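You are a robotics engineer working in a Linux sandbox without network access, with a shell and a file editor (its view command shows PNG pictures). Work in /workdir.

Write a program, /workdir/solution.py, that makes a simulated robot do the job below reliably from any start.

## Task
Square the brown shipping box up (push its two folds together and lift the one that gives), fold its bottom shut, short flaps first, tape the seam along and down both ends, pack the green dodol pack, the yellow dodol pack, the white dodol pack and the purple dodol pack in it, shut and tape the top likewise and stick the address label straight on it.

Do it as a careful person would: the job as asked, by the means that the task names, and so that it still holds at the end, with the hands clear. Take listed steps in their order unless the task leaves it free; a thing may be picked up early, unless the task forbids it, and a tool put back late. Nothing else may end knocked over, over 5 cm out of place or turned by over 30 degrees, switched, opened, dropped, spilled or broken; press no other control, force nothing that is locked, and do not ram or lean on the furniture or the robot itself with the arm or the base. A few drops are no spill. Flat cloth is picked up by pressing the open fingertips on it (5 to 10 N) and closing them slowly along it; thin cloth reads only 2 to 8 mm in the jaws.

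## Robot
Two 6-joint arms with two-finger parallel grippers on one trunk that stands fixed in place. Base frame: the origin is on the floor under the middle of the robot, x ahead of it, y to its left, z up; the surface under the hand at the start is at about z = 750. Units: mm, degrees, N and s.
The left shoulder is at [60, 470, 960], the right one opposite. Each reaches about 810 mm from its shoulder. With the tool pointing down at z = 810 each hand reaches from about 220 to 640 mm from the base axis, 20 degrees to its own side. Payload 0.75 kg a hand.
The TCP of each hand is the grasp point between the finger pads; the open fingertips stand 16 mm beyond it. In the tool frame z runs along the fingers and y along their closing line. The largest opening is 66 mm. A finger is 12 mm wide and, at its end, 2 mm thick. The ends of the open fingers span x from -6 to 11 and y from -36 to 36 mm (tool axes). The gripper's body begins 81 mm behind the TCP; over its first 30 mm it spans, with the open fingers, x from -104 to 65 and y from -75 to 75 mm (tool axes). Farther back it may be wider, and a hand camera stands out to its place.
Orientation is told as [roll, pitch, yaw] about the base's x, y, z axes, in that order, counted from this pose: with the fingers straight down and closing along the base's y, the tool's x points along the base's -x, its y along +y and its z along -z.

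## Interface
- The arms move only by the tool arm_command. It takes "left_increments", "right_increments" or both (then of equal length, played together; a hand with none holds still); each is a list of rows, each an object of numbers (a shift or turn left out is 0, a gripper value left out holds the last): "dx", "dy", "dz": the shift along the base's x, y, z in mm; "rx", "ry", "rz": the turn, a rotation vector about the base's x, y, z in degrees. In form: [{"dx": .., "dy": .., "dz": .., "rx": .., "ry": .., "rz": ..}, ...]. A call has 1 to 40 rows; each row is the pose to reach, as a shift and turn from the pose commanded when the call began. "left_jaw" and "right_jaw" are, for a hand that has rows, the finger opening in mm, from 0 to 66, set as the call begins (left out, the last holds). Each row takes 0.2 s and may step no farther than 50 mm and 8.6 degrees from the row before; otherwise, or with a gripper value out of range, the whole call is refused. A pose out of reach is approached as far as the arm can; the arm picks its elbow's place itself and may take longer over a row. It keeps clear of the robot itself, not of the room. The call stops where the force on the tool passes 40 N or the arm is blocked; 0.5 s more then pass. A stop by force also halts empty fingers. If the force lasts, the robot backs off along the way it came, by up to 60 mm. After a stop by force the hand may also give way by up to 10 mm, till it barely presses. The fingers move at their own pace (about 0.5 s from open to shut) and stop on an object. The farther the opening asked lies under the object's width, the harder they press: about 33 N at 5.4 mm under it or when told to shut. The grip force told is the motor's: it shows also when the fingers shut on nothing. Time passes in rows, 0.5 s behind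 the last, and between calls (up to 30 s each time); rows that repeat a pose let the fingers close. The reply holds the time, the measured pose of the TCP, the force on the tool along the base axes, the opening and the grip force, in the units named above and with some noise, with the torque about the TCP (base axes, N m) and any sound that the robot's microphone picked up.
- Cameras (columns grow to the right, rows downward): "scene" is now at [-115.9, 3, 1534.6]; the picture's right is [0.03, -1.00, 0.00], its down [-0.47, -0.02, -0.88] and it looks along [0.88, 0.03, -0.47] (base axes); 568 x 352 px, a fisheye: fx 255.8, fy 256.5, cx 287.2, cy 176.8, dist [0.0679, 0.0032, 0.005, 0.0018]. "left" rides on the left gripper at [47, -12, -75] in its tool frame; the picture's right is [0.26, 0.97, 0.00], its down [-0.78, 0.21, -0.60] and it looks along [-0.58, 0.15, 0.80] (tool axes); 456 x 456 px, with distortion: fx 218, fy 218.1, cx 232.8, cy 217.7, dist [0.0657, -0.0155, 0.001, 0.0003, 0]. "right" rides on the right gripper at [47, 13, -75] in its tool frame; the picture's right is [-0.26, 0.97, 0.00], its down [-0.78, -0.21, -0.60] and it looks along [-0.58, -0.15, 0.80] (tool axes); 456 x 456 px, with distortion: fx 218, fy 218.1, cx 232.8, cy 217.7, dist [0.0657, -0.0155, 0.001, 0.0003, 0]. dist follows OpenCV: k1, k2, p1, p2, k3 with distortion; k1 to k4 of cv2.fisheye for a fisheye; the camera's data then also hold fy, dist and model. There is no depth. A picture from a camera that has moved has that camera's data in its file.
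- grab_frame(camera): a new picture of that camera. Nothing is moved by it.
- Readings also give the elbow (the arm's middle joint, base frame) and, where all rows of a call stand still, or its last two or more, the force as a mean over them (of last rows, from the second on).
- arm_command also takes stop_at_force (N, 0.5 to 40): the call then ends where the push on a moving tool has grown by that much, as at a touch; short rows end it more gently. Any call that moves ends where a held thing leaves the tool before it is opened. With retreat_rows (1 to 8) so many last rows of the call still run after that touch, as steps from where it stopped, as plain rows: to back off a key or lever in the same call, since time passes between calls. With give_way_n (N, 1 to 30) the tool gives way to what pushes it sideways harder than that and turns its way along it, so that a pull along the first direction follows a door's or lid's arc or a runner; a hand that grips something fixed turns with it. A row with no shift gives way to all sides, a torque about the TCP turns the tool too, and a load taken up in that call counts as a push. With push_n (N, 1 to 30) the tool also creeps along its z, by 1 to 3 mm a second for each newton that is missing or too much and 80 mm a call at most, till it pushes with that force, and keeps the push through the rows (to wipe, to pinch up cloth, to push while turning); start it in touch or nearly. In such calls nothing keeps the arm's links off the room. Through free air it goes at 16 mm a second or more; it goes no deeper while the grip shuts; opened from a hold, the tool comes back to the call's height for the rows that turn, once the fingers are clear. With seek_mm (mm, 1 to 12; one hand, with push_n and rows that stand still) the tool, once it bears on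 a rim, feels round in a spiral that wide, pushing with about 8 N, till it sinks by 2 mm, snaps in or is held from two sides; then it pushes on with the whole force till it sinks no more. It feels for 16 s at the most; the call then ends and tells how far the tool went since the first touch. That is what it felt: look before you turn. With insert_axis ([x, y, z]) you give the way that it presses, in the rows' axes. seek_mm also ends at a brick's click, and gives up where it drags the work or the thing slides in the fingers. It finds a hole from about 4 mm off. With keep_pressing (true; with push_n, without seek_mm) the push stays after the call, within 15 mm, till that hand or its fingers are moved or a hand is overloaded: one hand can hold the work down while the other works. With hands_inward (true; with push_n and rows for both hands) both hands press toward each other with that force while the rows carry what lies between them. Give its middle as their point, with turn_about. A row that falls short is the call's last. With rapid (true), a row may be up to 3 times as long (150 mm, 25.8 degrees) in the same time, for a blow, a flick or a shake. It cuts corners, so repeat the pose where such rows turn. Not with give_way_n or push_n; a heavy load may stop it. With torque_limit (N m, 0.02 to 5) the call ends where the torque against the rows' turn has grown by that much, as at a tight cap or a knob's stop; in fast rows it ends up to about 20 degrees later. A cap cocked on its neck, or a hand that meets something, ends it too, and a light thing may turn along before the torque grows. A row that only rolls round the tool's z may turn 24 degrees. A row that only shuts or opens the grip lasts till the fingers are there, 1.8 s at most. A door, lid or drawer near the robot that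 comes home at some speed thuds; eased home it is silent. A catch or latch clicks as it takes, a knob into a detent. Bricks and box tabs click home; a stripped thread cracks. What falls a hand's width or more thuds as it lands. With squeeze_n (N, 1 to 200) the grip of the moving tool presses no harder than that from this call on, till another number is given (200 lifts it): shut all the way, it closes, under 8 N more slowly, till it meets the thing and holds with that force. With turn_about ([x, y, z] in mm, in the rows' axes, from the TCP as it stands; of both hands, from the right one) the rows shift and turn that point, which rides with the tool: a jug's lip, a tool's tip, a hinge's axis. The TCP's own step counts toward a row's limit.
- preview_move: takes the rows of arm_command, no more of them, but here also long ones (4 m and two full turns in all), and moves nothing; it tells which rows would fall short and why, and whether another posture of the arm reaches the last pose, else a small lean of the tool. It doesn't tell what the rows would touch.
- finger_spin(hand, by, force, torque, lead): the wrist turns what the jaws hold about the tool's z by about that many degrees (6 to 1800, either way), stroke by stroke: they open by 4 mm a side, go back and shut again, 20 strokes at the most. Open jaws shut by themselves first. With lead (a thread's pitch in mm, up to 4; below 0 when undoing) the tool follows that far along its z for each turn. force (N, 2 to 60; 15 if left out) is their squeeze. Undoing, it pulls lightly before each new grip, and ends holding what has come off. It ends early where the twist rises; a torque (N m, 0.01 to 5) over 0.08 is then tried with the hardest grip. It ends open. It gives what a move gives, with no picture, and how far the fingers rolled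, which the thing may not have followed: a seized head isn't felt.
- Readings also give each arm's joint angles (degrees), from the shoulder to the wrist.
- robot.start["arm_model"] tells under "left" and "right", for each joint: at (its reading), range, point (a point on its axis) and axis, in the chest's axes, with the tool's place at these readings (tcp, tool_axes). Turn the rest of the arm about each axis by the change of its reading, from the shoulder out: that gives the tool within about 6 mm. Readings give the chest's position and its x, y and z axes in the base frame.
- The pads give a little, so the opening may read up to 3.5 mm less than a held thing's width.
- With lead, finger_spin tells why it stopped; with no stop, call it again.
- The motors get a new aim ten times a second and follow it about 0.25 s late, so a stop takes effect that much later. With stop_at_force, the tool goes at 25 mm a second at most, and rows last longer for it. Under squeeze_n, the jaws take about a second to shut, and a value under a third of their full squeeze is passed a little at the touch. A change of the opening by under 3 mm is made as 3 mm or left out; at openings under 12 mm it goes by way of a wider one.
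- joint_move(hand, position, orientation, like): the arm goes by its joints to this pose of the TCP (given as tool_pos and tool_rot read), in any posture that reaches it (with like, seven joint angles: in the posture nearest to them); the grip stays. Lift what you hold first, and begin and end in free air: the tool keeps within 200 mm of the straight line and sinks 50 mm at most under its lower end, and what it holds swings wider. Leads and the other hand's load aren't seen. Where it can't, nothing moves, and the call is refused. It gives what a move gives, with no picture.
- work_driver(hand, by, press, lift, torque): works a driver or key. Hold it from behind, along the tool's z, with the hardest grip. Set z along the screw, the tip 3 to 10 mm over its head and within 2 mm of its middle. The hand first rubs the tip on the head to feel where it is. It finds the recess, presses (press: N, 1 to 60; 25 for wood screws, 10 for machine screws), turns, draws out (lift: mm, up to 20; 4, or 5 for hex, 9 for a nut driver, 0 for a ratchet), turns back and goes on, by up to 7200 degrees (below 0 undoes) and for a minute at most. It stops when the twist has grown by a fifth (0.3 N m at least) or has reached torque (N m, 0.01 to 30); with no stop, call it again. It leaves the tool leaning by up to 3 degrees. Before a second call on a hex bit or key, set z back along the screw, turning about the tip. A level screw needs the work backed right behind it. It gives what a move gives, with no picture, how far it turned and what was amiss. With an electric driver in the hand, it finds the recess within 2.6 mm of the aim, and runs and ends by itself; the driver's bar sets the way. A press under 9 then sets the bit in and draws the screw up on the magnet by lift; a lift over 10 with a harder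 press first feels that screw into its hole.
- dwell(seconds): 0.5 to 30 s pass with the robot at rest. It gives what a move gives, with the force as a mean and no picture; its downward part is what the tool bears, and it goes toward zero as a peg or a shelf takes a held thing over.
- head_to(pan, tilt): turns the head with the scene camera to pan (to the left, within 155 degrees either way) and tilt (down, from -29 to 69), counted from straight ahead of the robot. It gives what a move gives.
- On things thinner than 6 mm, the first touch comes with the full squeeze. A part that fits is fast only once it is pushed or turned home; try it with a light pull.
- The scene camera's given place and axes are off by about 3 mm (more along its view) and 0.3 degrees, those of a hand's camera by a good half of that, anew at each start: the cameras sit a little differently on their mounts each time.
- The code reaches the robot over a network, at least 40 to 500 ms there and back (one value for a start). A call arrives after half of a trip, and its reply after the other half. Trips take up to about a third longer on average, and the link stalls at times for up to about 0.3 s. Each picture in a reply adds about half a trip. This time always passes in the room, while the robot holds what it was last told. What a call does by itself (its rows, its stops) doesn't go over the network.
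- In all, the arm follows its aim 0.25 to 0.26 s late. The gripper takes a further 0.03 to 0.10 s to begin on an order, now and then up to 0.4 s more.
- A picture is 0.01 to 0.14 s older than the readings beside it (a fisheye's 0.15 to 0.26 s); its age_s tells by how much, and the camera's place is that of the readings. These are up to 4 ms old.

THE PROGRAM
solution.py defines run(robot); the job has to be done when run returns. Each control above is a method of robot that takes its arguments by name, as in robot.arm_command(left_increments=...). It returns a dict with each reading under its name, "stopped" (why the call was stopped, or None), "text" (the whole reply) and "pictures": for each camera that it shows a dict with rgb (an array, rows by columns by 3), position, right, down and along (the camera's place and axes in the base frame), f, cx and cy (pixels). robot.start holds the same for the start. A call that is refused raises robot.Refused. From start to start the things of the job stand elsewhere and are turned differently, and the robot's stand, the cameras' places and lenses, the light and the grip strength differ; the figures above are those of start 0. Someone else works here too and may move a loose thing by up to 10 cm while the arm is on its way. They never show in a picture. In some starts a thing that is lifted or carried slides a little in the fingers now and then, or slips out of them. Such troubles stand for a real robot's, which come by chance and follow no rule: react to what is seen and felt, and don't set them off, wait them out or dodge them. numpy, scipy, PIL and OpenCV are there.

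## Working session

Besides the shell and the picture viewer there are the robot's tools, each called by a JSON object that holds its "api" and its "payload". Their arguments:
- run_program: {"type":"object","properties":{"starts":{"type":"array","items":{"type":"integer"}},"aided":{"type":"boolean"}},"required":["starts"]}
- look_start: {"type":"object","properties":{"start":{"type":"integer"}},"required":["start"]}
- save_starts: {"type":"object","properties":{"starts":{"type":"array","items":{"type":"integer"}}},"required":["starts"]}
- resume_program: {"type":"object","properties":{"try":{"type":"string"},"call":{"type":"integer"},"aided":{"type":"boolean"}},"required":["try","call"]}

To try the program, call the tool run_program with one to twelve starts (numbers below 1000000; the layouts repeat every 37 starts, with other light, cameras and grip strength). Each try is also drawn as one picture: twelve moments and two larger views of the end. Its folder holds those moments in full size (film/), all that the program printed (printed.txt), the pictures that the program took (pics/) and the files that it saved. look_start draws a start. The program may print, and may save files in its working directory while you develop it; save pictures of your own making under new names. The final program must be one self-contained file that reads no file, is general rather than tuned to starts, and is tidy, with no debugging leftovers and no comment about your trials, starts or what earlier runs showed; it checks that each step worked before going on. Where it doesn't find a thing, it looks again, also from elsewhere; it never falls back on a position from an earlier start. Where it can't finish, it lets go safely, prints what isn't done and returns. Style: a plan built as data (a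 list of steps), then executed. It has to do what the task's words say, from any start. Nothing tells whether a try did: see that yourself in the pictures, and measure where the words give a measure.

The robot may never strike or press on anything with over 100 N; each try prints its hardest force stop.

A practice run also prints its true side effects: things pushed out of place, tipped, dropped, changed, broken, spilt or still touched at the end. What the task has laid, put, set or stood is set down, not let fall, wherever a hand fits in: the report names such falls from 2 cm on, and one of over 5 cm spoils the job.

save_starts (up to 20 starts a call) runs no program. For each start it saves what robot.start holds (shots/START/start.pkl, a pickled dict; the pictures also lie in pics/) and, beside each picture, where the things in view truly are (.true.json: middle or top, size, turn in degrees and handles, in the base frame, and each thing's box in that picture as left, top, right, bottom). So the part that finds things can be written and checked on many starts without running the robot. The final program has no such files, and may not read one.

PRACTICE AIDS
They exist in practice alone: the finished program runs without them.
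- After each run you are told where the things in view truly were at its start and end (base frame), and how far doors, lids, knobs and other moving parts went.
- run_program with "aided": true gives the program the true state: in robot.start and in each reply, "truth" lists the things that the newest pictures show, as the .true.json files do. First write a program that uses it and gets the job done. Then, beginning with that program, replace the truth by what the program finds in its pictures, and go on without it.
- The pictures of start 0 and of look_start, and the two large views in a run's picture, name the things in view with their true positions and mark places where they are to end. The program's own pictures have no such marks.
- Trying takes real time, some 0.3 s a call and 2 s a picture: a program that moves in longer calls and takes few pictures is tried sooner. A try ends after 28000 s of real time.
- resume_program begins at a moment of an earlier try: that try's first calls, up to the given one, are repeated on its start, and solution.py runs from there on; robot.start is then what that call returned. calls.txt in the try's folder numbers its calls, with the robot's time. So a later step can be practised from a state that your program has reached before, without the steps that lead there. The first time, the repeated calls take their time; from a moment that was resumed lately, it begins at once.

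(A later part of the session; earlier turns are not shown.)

View /workdir/v/a.png

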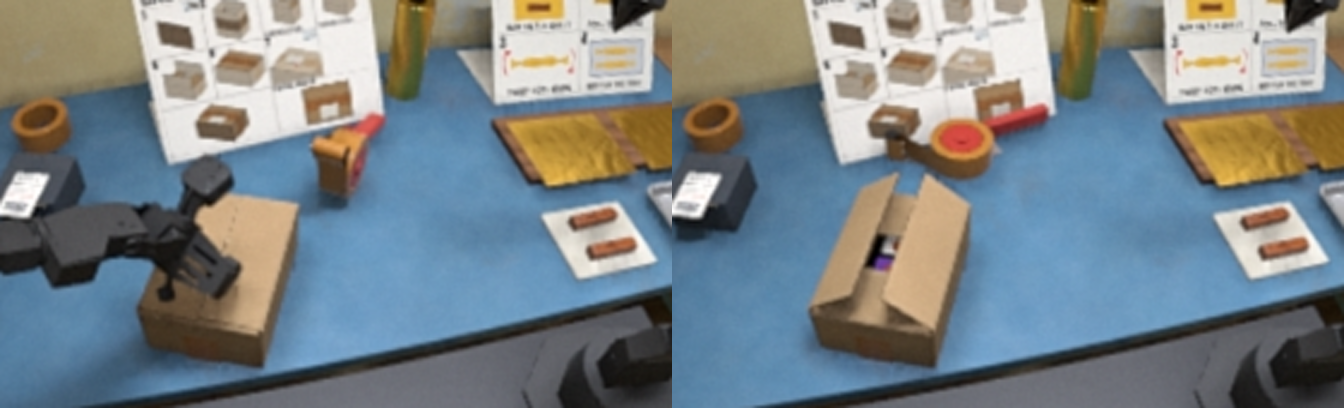

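```bash
cd /workdir && sed -n '462,500p' runs/121_start95/calls.txt | awk '{printf "%s %s %s; ", $1,$2,substr($4,1,4)}'; ls runs/121_start95/pics | grep png | tail -46 | head -24 | tr '\n' ' '; python3 - <<'EOF'
import cv2,glob,numpy as np
d='runs/121_start95/pics/'
L=[cv2.resize(cv2.imread(d+n+'_scene.png')[50:250,150:480],None,fx=1.4,fy=1.4,interpolation=cv2.INTER_CUBIC) for n in ('463','469','481','488')]
R=[cv2.resize(cv2.imread(d+n+'_right.png'),(462,280)) for n in ('468','479')]
cv2.imwrite('v/a.png',np.vstack([np.hstack([L[0],L[1],R[0]]),np.hstack([R[1],L[2],L[3]])]))
EOF
sed -n '/^def tape(/,/^    world.play(paths(), "come"/p' prog/80_steps.py;  sed -n '/^def shut_top/,/^def /p' prog/80_steps.py
```

```text
462 1393.8 grab; 463 1395.9 arm_; 464 1401.2 arm_; 465 1402.7 arm_; 466 1418.3 dwel; 467 1423.6 arm_; 468 1425.8 arm_; 469 1429.1 arm_; 470 1430.0 join; 471 1430.8 join; 472 1439.2 arm_; 473 1447.4 arm_; 474 1447.5 grab; 475 1467.6 arm_; 476 1474.7 arm_; 477 1474.8 grab; 478 1475.1 grab; 479 1475.4 grab; 480 1477.7 arm_; 481 1482.9 arm_; 482 1484.4 arm_; 483 1500.0 dwel; 484 1505.2 arm_; 485 1507.5 arm_; 486 1510.7 arm_; 487 1511.6 join; 488 1512.5 join; 489 1520.8 arm_; 490 1529.1 arm_; 491 1529.2 grab; 492 1549.2 arm_; 493 1556.3 arm_; 494 1556.4 grab; 495 1556.7 grab; 496 1557.0 grab; 497 1559.1 arm_; 498 1564.4 arm_; 499 1565.8 arm_; 500 1581.5 dwel; 405_left.png 410_left.png 411_scene.png 417_left.png 421_left.png 422_right.png 423_scene.png 431_left.png 432_scene.png 438_right.png 439_scene.png 449_right.png 453_scene.png 455_scene.png 456_right.png 463_scene.png 467_left.png 468_right.png 469_scene.png 479_right.png 481_scene.png 488_scene.png 492_scene.png 496_left.png def tape(world):
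    """Tapes the seam while the left hand holds the flaps down. The tape rips off the roll as it sticks."""
    if world.taped == world.box.stance:
        return
    arm = world["right"]

    def paths(hold=None):
        right = taping(world.box, arm.in_hand)
        return dict({"left": bracing(left["left"][hold][-1], right)} if hold else {}, right=right)

    take_gun(world)
    world.find_box(world.look("scene"))
    left = {"left": holding_seam(world.box)}
    world.approach("right", [paths()["right"]])
    world.find_in_hand("right", world.look("scene"), world.look("right"))
    arm.tip = apply(arm.in_hand, ROLLER)
    rips = world.sounds.count("rip")
    world.play(paths(), "come", step=20, turn=5)
def shut_top(world):
    if world.taped == world.box.stance:
        return
    realign(world)
    if world.box.flaps[[LEFT, RIGHT]].min() > 35:
        return shut_long_flaps(world)
    short = world.reach("box", lambda hand: shutting_short(world.box, hand), SHORT_OPENINGS)
    left, right = ({hand: short[hand]} for hand in SIDE)
    world.play(short, "come")
    world.play(short, "fold", step=8)
    if not world.arrived(18):
        raise Failed("the short flaps do not go down")
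    world.play(right, "span", "press", step=4)
    world.play(left, "leave", step=12)
    world.box.flaps[[NEAR, FAR]] = 90
    world.box_may_be = world.box.sprung((LEFT, RIGHT), (90, 55, 25, -10))
    paths = {}
    for hand in SIDE:
        paths.update(world.reach("box", lambda _: shutting_long(world.box, hand), {hand: WIDE_OPEN}))
        world.play({hand: paths[hand]}, "come")
        world.play({hand: paths[hand]}, "fold", step=8)
        if hand == "left":
            world.box.flaps[LEFT] = 90
            world.play(paths, "press")
            world.play(right, "leave", step=12)
    straddle(world, paths)


def right_gun(world):
```

View /workdir/v/a.png

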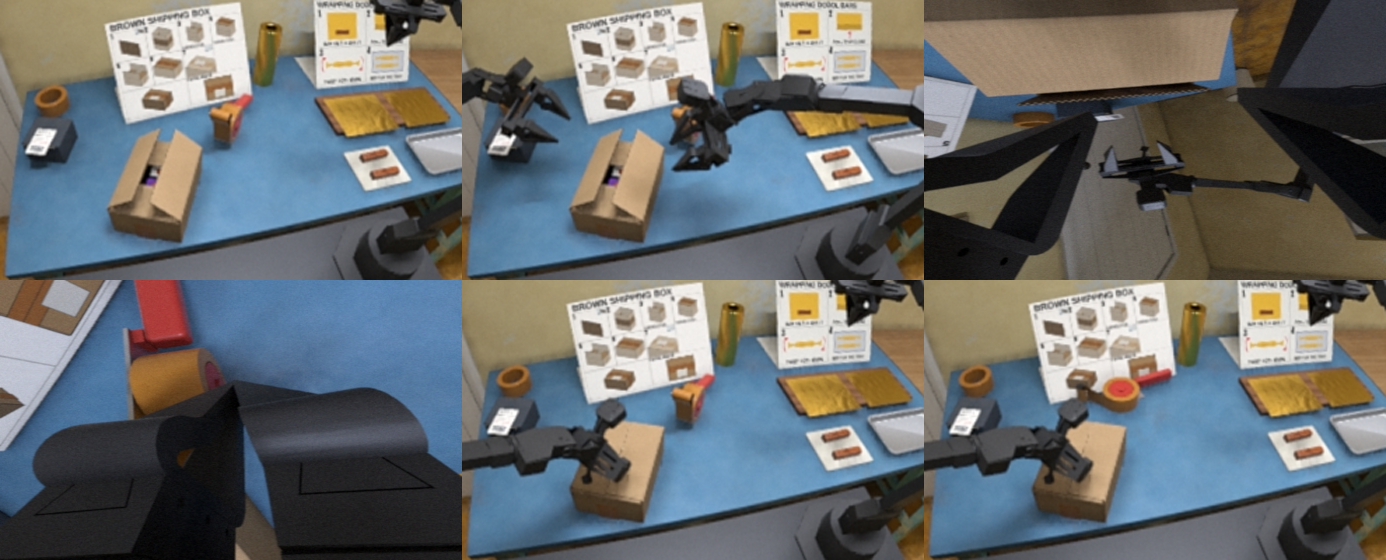

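```bash
cd /workdir && sed -n '/^def sliding/,/^def /p' prog/60_paths.py; sed -n '/^def sliders/,/^def /p' prog/70_room.py; cat exp/gun2.py; grep -n "def play" -A52 prog/30_arms.py
```

```text
def sliding(place, goal, spots, force, rise=0.0, leans=((0, 0), (20, -90), (20, 90), (30, -40), (30, 40))):
    """Two fingertips press on a thing at one of these spots and draw it over the bench.

    Till it is pressed, the thing may stand higher by `rise`.
    """
    paths = []
    for spot, (tilt, bearing), side in itertools.product(spots, leans, (1, -1)):
        start = touching(tool_axes(lean(bearing, tilt), side * lean(bearing + 90, 90)), apply(place, spot), TIP)
        way = [blend(place, goal, t) @ inv(place) @ start for t in (0.1, 0.4, 0.7, 1)]
        push = 2 * unit(way[-1][:3, 3] - start[:3, 3] + 1e-6) - force * UP
        paths.append(dict(come=[raised(start, 45 + rise), raised(start, 6)], press=[(start, push * UP)],
                          draw=[(T, push) for T in way], leave=[way[-1], raised(way[-1], 45 + rise)]))
    return paths


def steering(place, goal, hand, rise):
def sliders(world, place, goal):
    """The paths of the hand, or for a turn of both hands, that can slide the box from place to goal; or None."""
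    spots, force, rise = [(x, 0, 11) for x in (-50, 50, -120, 120)], 11, WIDTH * sin(min(world.box.square, AGAPE) - 2)
    if world.box.stance != "lying":
        spots, force, rise = [(x, 0, world.box.lid[2, 3] - BENCH_Z) for x in (0, -30)], 16, 0.0
    choices = [{hand: functools.partial(sliding, spots=spots, force=force, rise=rise)} for hand in ("right", "left")]
    if abs(wrap(yaw_of(goal) - yaw_of(place))) > 1:
        choices = [{hand: functools.partial(steering, hand=hand, rise=rise) for hand in SIDE}]
    obstacles = world.things("box") + world.bounds
    return next((choice for choice in choices if all(
        world[hand].best_path(paths(place, goal), hand_points(WIDE_OPEN), obstacles, 10)
        for hand, paths in choice.items())), None)


def next_place(world):

def gun_truth():
    x = TRUTH["red tape gun"]; return "T%s y%.0f t%.0f" % (np.round(x["centre"]).astype(int), x["yaw"], x.get("tilt", 0))
def before(world):
    f = World.find
    def g(self, name, *a, **k):
        f(self, name, *a, **k)
        if name == "gun" and k.get("like"): print(" [%d s%d %.0f %.0f %.0f %s]" % (len(RECORD) - 1, [s is self.shapes["gun"] for s in GUN_STANCES].index(True), *self.places["gun"][:2, 3], yaw_of(self.places["gun"]), gun_truth()), end="")
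    World.find = g
    world.find("gun"); world.guns_place = home = world.places["gun"]; arm = world["right"]
    for kind in KINDS:
        print("\n", kind, end=":")
        try:
            if kind[0] == "flip":
                goal = level(500, -380, BENCH_Z, kind[1])
                def path(side):
                    def at(gun, tilt, slope):
                        handle = apply(gun, (-110, -18, 29)) + 260 * (1 - cos(slope)) * gun[:3, 0]
                        return pose(tool_axes(lean(yaw_of(gun), tilt), side * gun[:3, 1]), handle + 260 * sin(slope) * UP)
                    up = [at(world.places["gun"], 25, s) for s in range(0, 76, 15)]; down = [at(goal @ UPSIDE_DOWN, 35, s) for s in range(75, -1, -15)]
                    return dict(come=[raised(up[0], 75)], grasp=up[:1], move=up[1:] + [raised(blend(up[-1], down[0], t), 75) for t in np.linspace(0, 1, 7)] + down, leave=[raised(down[-1], 75)])
                paths = world.reach("gun", lambda _: [path(1), path(-1)], {"right": GUN_OPENING})
                world.play(paths, "come", "grasp", step=10); world.grip("right", 0, squeeze=15); world.play(paths, "move", step=8, turn=4); world.look("scene")
                world.grip("right", GUN_OPENING); world.play(paths, "leave", step=15)
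            else:
                take_gun(world)
                opts = [dict(come=[raised(T, 60)], put=[T]) for h in range(45, 160, 8) for dy in (0, 20, -20, 40, -40, 70, -70) for T in [level(kind[3], kind[4], BENCH_Z + h, kind[2] + dy) @ pose(rot(X, kind[1])) @ pose(None, (0, 0, -29)) @ inv(arm.in_hand)]]
                for o in opts:
                    if arm.best_path([o], arm.points(), world.things("gun") + world.room, 1): break
                print("h%.0f" % ((o["put"][0] @ arm.in_hand @ (0, 0, 29, 1))[2] - BENCH_Z), end="")
                paths = {"right": world.approach("right", [o], but="gun")}
                world.play(paths, "come", "put", step=8); world.grip("right", 66); world.wait(2); arm.hold(None); world.places["gun"] = level(440, -380, BENCH_Z, 0)
        except Failed as e: print("setup", e, end="")
        for world.attempt in (1, 2, 3):
            try: take_stock(world); return_gun(world); world.rest("right"); world.look("scene"); print(" OK", gun_truth(), said(world), end=""); break
            except Failed as e: print(" F@%d" % (len(RECORD) - 1), str(e)[:70], end="")
        else: save_state(world, 70); return
KINDS = [("roll", -85, 20, 370, -430), ("roll", -90, 10, 380, -420), ("roll", -95, 30, 360, -440)]
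191:    def play(self, paths, *legs, **options):
192-        """Moves one or both hands along these legs of their paths."""
193-        self.go({hand: [place for leg in legs for place in path[leg]] for hand, path in paths.items()}, **options)
194-
195-    def listening(self, paths, leg, first=0):
196-        """Moves along a leg place by place, and at each one yields the sounds heard on the way there."""
197-        for places in zip(*(path[leg][first:] for path in paths.values())):
198-            before = len(self.sounds)
199-            self.go({hand: [place] for hand, place in zip(paths, places)}, step=4, turn=3)
200-            yield self.sounds[before:]
201-
202-    def arrived(self, tolerance):
203-        """Whether both hands, in touch with something, got where they were sent."""
204-        return all(gap(arm.T, arm.aim)[0] < tolerance for arm in self.arms.values())
205-
206-    def grip(self, hand, opening, squeeze=200):
207-        self.send({hand: [self[hand].told] * 2}, {hand: opening}, squeeze_n=squeeze)
208-        return self[hand].opening
209-
210-    def swing(self, hand, q):
211-        """Goes by the joints; this also makes the told pose known exactly."""
212-        arm = self[hand]
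213-        arm.aim_q = arm.q
214-        arm.told = arm.order(q, np.zeros(3))
215-        angles = Rotation.from_matrix(arm.told[:3, :3] @ TOOL_DOWN).as_euler("xyz", degrees=True)
216-        return self.call("joint_move", hand=hand, position=arm.told[:3, 3].tolist(), orientation=angles.tolist(),
217-                         like=np.insert(q, 2, 0).tolist())
218-
219-    def travel(self, hand, goal, obstacles):
220-        """Takes a hand through free air to a posture."""
221-        arm, other = self[hand], self[OTHER[hand]]
222-        obstacles = obstacles + other.solids().grown(8) + (other.held.at(other.T) if other.held else NOTHING)
223-        for margin in (25, 12):
224-            course = arm.free_course(goal, obstacles, margin)
225-            if course:
226-                break
227-        else:
228-            raise Failed(f"no free way for the {hand} hand to {arm.tool(goal)[:3, 3].round()}")
229-        # Rows cannot lead through a straight wrist, so that part goes by the joints, a few steps at a time.
230-        straight = [min(abs(a[4]), abs(b[4])) < 9 or a[4] * b[4] < 0 for a, b in zip([arm.aim_q] + course, course)]
231-        for by_joints, part in itertools.groupby(zip(straight, course), key=lambda pair: pair[0]):
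232-            part = [q for _, q in part]
233-            if not by_joints:
234-                self.send({hand: [arm.order(q, np.zeros(3)) for q in part]})
235-            elif any(self.swing(hand, q) for q in part[::-4][::-1]):
236-                self.swing(hand, arm.q)
237-                raise Failed(f"the {hand} hand was stopped on its way")
238-        self.settle(hand)
239-
240-    def settle(self, *hands):
241-        """After a move in free air: learns from what error remains, for the moves to come."""
242-        for hand in hands:
243-            arm = self[hand]
```

```bash
cd /workdir && ls && cmp solution.py old/final121.py && echo same && grep -n "def " prog/80_steps.py | head -100
```

```text
__pycache__
at.py
bd.sh
cast.py
dev.py
dry.py
dryall.sh
e.py
e1.py
e2.py
e3.py
e4.py
e5.py
ed.py
edge.py
ends.py
exp
far.py
final.sh
fs.py
fs2.py
gains.py
gains2.py
gains3.py
gains4.py
gains5.py
inside.py
margin.py
mk.sh
mont.py
near.py
near2.py
nearstat.py
old
pics
prog
rips.py
roller.py
rollstat.py
rollstat2.py
rp.py
runs
shots
slips.py
solution.py
sq.py
src
start0
su.py
su2.py
su3.py
surv.py
t1.py
t10.py
t11.py
t12.py
t13.py
t14.py
t2.py
t3.py
t4.py
t5.py
t6.py
t7.py
t8.py
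t9.py
tables.json
tables0.json
tr.py
ud.py
ud2.py
ud3.py
ud4.py
ud5.py
v
vt.py
vt2.py
same
3:def close_in(world, name, hand, grasp):
18:def take_pack(world, name, hand, grasp):
30:def on_its_side(arm):
34:def release_pack(world, paths):
45:def put_pack(world, hand, place):
54:def slide(world, name, paths_for, opening):
63:def slide_pack(world, name, goal):
71:def slide_box(world, goal, paths_for):
78:def put_aside(world, *names):
97:def turn_box(world, goal):
107:def carry_box(world, paths, result):
122:def drag_box(world, goal):
127:def lay_out(world):
140:def loosen(world):
162:def square_up(world):
186:def stand_up(world):
195:def fold_short_flaps(world):
209:def straddle(world, paths):
224:def shut_long_flaps(world):
237:def realign(world):
239:    def paths_for(hand):
255:def shut_top(world):
283:def right_gun(world):
308:def take_gun(world):
323:def put_gun_back(world):
335:def return_gun(world):
346:def roller_depth(world):
352:def tape(world):
358:    def paths(hold=None):
396:def check_tape(world):
414:def turn_over(world):
434:def open_wide(world):
446:def pack(world, name):
447:    def plan(spare):
467:def take_label(world):
494:def lay_label(world):
499:        def paths(_):
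519:def find_label(world):
533:def press_label(world):
546:def put_down(world, hand):
561:def let_go(world):
570:def take_stock(world):
```

```bash
cd /workdir && grep -n "def right_gun" -B2 -A70 prog/80_steps.py
```

```text
281-
282-
283:def right_gun(world):
284-    """Topples and turns a gun that has fallen, till it lies so that it can be taken."""
285-    for _ in range(6):
286-        shape = world.shapes["gun"]
287-        if shape is GUN and (world.guns_place is None or world["right"].best_path(
288-                taking_gun(world.places["gun"]), hand_points(GUN_OPENING), world.things("gun") + world.bounds, 1)):
289-            return
290-        if shape in (GUN, GUN_UPSIDE_DOWN):
291-            turning_gun = swivelling if shape is GUN else overturning
292-            paths = world.reach("gun", lambda _: turning_gun(world.places["gun"], world.guns_place),
293-                                {"right": GUN_OPENING})
294-            world.play(paths, "come", "grasp", step=10)
295-            world.grip("right", 0, squeeze=15)
296-            world.play(paths, "move", step=8, turn=4)
297-            world.grip("right", GUN_OPENING)
298-        else:
299-            paths = world.reach("gun", lambda _: toppling(shape.at(world.places["gun"])), {"right": 0.0})
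300-            world.play(paths, "come", step=15)
301-            world.play(paths, "push", step=3)
302-        world.play(paths, "leave", step=15)
303-        world.rest("right")
304-        world.find("gun", like=GUN_STANCES)
305-    raise Failed("the gun does not lie so that it can be taken")
306-
307-
308-def take_gun(world):
309-    right_gun(world)
310-    arm = world["right"]
311-    last = world.places["gun"]
312-    paths = world.reach("gun", lambda _: taking_gun(world.places["gun"]), {"right": GUN_OPENING})
313-    # Where someone else has put the gun is its place from then on.
314-    if world.guns_place is None or (gap(last, world.places["gun"])[0] > 25 and not world.attempt):
315-        world.guns_place = world.places["gun"]
316-    world.play(paths, "come", "grasp", step=10)
317-    if not 18 < world.grip("right", 0) < 26:
318-        raise Failed("the gun's handle is not between the fingers")
319-    arm.hold("gun", GUN_SETTLED)
320-    world.play(paths, "lift", step=8)
321-
322-
323-def put_gun_back(world):
324-    arm = world["right"]
325-    world.places["gun"] = world.guns_place
326-    paths = {"right": world.approach("right", putting_gun(world.places["gun"], arm.in_hand), but="gun")}
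327-    world.play(paths, "come", "lower", step=12)
328-    world.play(paths, "put", step=4)
329-    world.grip("right", GUN_OPENING)
330-    arm.hold(None)
331-    world.play(paths, "leave", step=12)
332-    world.find("gun", world.look("right"))
333-
334-
335-def return_gun(world):
336-    """Sees to it that the gun lies in its place, also after a fall."""
337-    for _ in range(3):
338-        if world["right"].holds:
339-            put_gun_back(world)
340-        if world.shapes["gun"] is GUN and np.less(gap(world.places["gun"], world.guns_place), (30, 18)).all():
341-            return
342-        take_gun(world)
343-    raise Failed("the gun does not stay in its place")
344-
345-
346-def roller_depth(world):
347-    """How far the roller is below the lid. A push on it pries the fingers apart, and the gun sinks in the grip."""
348-    arm = world["right"]
349-    return ROLLER_PER_PRYING * (arm.opening - GUN_HANDLE) - apply(inv(world.box.lid) @ arm.T, arm.tip)[2]
350-
351-
352-def tape(world):
353-    """Tapes the seam while the left hand holds the flaps down. The tape rips off the roll as it sticks."""
```

```bash
cd /workdir && sed -n 1,282p prog/80_steps.py
```

```text
# ---------------------------------------------------------------- the steps

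def close_in(world, name, hand, grasp):
    """Brings the open fingers round a pack, and draws back if it is no longer where it was."""
    arm = world[hand]
    for by_feel in (False, False, True):
        paths = world.reach(name, lambda _: taking_pack(world.places[name], grasp), {hand: PACK_OPENING})
        for legs in (("come", "near"), ("grasp",)):
            world.play(paths, *legs, step=12)
            if gap(arm.T, arm.aim)[0] > 9 or not (by_feel or world.in_place(name, world.look(hand))):
                break
        else:
            return paths
        world.play(paths, "near", "come", step=12)
    raise Failed(f"cannot get the fingers round the {name} pack")


def take_pack(world, name, hand, grasp):
    world.rest(OTHER[hand])
    paths = close_in(world, name, hand, grasp)
    width = world.grip(hand, 0, squeeze=12)
    if np.abs(PACK_SIZE[1:] - 1 - width).min() > 4:
        raise Failed(f"the {name} pack is not square between the fingers")
    world[hand].hold(name, inv(grasp))
    world.play(paths, "lift", step=12)
    if on_its_side(world[hand]):
        raise Failed(f"the {name} pack lies on its side")


def on_its_side(arm):
    return arm.width < PACK_SIZE[1:].mean()


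def release_pack(world, paths):
    (hand,) = paths
    for leg, step in (("come", 15), ("enter", 15), ("put", 5)):
        if not world[hand].has_hold:
            raise Failed(f"the {world[hand].holds} pack has slipped")
        world.play(paths, leg, step=step)
    world.grip(hand, min(world[hand].width + 14.5, WIDE_OPEN))
    world[hand].hold(None)
    world.play(paths, "leave", step=20)


def put_pack(world, hand, place):
    arm, name = world[hand], world[hand].holds
    putting = tipping_pack if on_its_side(arm) else putting_pack
    paths = {hand: world.approach(hand, putting(place, inv(arm.in_hand)), but=name)}
    world.places[name] = place
    release_pack(world, paths)
    world.find(name, world.look(hand))


def slide(world, name, paths_for, opening):
    """Slides a thing under the fingertips of the hands in `paths_for`."""
    world.rest(*(hand for hand in SIDE if hand not in paths_for))
    paths = world.reach(name, lambda hand: paths_for[hand](world.place_of(name)), dict.fromkeys(paths_for, opening))
    world.play(paths, "come")
    world.play(paths, "press", "draw", step=6, turn=2)
    world.play(paths, "leave", step=10)


def slide_pack(world, name, goal):
    paths_for = functools.partial(sliding, goal=goal, spots=[PACK_SIZE * UP], force=8)
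    hand = world.handy(paths_for(world.places[name]), 15.0, name)
    slide(world, name, {hand: paths_for}, 15.0)
    world.places[name] = goal
    world.find(name, world.look(hand))


def slide_box(world, goal, paths_for):
    slide(world, "box", {hand: functools.partial(paths, goal=goal) for hand, paths in paths_for.items()}, WIDE_OPEN)
    world.box.place = goal
    world.rest(*SIDE)
    world.find_box()


def put_aside(world, *names):
    """Takes the named packs, or all that lie on the bench, to free waiting places."""
    names = list(names) or [name for name in PACK_COLOURS if world.places[name][2, 3] < DECK_Z - 1]
    grasps = [pack_grasp(tilt, ahead) for ahead in (0, -18, 18) for tilt in (10, 25, 40)]
    for spare in [world.caution] + [0] * 9:
        if not names:
            return world.rest(*SIDE)
        if move := plan_taking(world, names, grasps,
                               lambda hand, grasp: putting_pack(waiting_place(world, hand), grasp), spare):
            name, hand, grasp = move
            take_pack(world, name, hand, grasp)
            put_pack(world, hand, waiting_place(world, hand))
            names.remove(name)
        else:
            name = min(names, key=lambda name: world.places[name][0, 3])
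            slide_pack(world, name, freer_place(world, name))
    raise Failed("the packs cannot be put aside")


def turn_box(world, goal):
    """Brings the open box to a place, unless it is there."""
    for _ in range(3):
        if alike(world.box.place, goal, 14, 4):
            return
        paths = world.reach("box", lambda _: turning(world.box, goal), {"right": PINCH_OPENING})
        carry_box(world, paths, world.box.but(place=goal))
    raise Failed("the box does not stay where it is put")


def carry_box(world, paths, result):
    """Carries the box by one flap."""
    world.box_may_be = [world.box, result]
    world.play(paths, "come", "grasp", step=12)
    if not 0.5 < world.grip("right", 0) < 8:
        raise Failed("the flap is not between the fingers")
    world.play(paths, "lift", step=8)
    world.play(paths, "carry", step=15, turn=5)
    world.play(paths, "put", step=6)
    world.box = result
    world.grip("right", PINCH_OPENING)
    world.play(paths, "leave", step=15)
    world.find_box(world.look("scene"))


def drag_box(world, goal):
    paths = world.reach("box", lambda _: dragging(world.box, goal), {"right": PINCH_OPENING})
    carry_box(world, paths, world.box.but(place=goal))


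def lay_out(world):
    """Brings the lying box to where it can be squared up; gives the shift that it needs meanwhile."""
    for spare in [world.caution] + [0] * 6:
        if (shift := squaring_shift(world, world.box, spare)) is not None:
            return shift
        goal = next_place(world)
        if world.box.square < AGAPE:
            slide_box(world, goal, sliders(world, world.box.place, goal))
        else:
            drag_box(world, goal)
    raise Failed("the box does not stay where it is put")


def loosen(world):
    for openings in LOOSENING_OPENINGS:
        if world.box.square < LOOSE:
            lay_out(world)
            paths = world.reach("box", lambda hand: loosening(world.box, hand, openings[hand], world.attempt), openings)
            world.box_may_be = [world.box.but(square=square) for square in (25, 42, 2)]
            world.play(paths, "come")
            world.play(paths, "push", step=4)
            if world["right"].opening > openings["right"] + 1.2:
                # The fold has got between the fingers, so the leading one is too high.
                world.play(paths, "off", step=8)
                continue
            world.play(paths, "lift", step=6)
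            gave = norm(apply(world["left"].T, TIP) - apply(world["right"].T, TIP)) < LENGTH + WIDTH - 2
            world.wait(8 if gave else 1)
            world.play(paths, *(["leave"] if gave else ["lower", "off"]), step=8)
            world.rest(*SIDE)
            world.find_box(like=world.box_may_be)
    if world.box.square < LOOSE:
        raise Failed("neither fold gives")


def square_up(world):
    for seconds in (30, 60, 90):
        if world.box.square > SQUARE:
            return
        shift = lay_out(world)
        paths = world.reach("box", lambda hand: squaring(world.box, shift, hand), SQUARING_OPENINGS)
        place = world.box.place @ pose(None, -shift * X)
        world.box_may_be = [Box("lying", place, square) for square in (90, 72, 52, 28, 2)]
        world.play(paths, "come")
        world.play(paths, "grip", step=5)
        world.play(paths, "lift", step=10)
        # A stop by force here means that the creases are at their end.
        with contextlib.suppress(Failed):
            world.play(paths, "overbend", step=8)
        world.wait(seconds)
        world.play(paths, "ease", step=10)
        world.play(paths, "leave", step=12)
        world.box = Box("lying", place)
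        world.rest(*SIDE)
        world.find_box(like=world.box_may_be)
    if world.box.square <= SQUARE:
        raise Failed("the box does not stay square")


def stand_up(world):
    goal = crosswise(world.station)
    if world.box.stance == "lying":
        if world.caution:
            drag_box(world, blend(world.box.place, goal, 0.3))
        paths = world.reach("box", lambda _: standing_up(world.box, goal), {"right": PINCH_OPENING})
        carry_box(world, paths, Box("bottom up", goal, 180 - world.box.square))


def fold_short_flaps(world):
    turn_box(world, crosswise(world.station))
    paths = world.reach("box", lambda hand: overbending(world.box, hand), dict.fromkeys(SIDE, OVERBENDING_OPENING))
    world.play(paths, "come")
    world.play(paths, "fold", step=8)
    down = world.arrived(19)
    world.wait(25)
    world.play(paths, "leave", step=12)
    if not down:
        raise Failed("the short flaps do not go down")
    world.box.flaps[[NEAR, FAR]] = 92
    world.find_box(world.look("scene"))


def straddle(world, paths):
    """With both long flaps down under the two hands, the left one takes them over."""
    left, right = ({hand: paths[hand]} for hand in SIDE)
    if not world.arrived(18):
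        raise Failed("the long flaps do not go down")
    world.box.flaps[:] = 90
    world.play(right, "hold", step=5, turn=3)
    world.wait(15)
    world["left"].tip = vec(11, 34, 16)
    world.play(left, "swing", step=4, turn=3)
    world["left"].tip = vec(11, 0, 16)
    world.play(left, "hold", step=4, turn=3)
    world.play(right, "leave", step=12)


def shut_long_flaps(world):
    if world.taped == world.box.stance:
        return
    if world.box.flaps[[LEFT, RIGHT]].max() < 20:
        turn_box(world, world.station)
    realign(world)
    paths = world.reach("box", lambda hand: shutting_long(world.box, hand), BOTH_OPEN)
    world.box_may_be = world.box.sprung((LEFT, RIGHT), (90, 55, 25, 0))
    world.play(paths, "come")
    world.play(paths, "fold", step=8)
    straddle(world, paths)


def realign(world):
    """Slides the standing box back to its station, if it has strayed and the hands can get at it."""
    def paths_for(hand):
        return realigning(world.box, world.station, hand)

    for _ in range(2):
        if not alike(world.box.place, world.station, *((10, 3) if world.caution else (18, 5))) and all(
                world[hand].best_path(paths_for(hand), hand_points(WIDE_OPEN), world.things("box") + world.bounds, 5)
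                for hand in SIDE):
            paths = world.reach("box", paths_for, BOTH_OPEN)
            world.play(paths, "come", step=15)
            world.play(paths, "clasp", "slide", step=4, turn=2)
            world.play(paths, "leave", step=12)
            world.box.place = world.station
            world.rest(*SIDE)
            world.find_box()


def shut_top(world):
    if world.taped == world.box.stance:
        return
    realign(world)
    if world.box.flaps[[LEFT, RIGHT]].min() > 35:
        return shut_long_flaps(world)
    short = world.reach("box", lambda hand: shutting_short(world.box, hand), SHORT_OPENINGS)
    left, right = ({hand: short[hand]} for hand in SIDE)
    world.play(short, "come")
    world.play(short, "fold", step=8)
    if not world.arrived(18):
        raise Failed("the short flaps do not go down")
    world.play(right, "span", "press", step=4)
    world.play(left, "leave", step=12)
    world.box.flaps[[NEAR, FAR]] = 90
    world.box_may_be = world.box.sprung((LEFT, RIGHT), (90, 55, 25, -10))
    paths = {}
    for hand in SIDE:
        paths.update(world.reach("box", lambda _: shutting_long(world.box, hand), {hand: WIDE_OPEN}))
        world.play({hand: paths[hand]}, "come")
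        world.play({hand: paths[hand]}, "fold", step=8)
        if hand == "left":
            world.box.flaps[LEFT] = 90
            world.play(paths, "press")
            world.play(right, "leave", step=12)
    straddle(world, paths)
```

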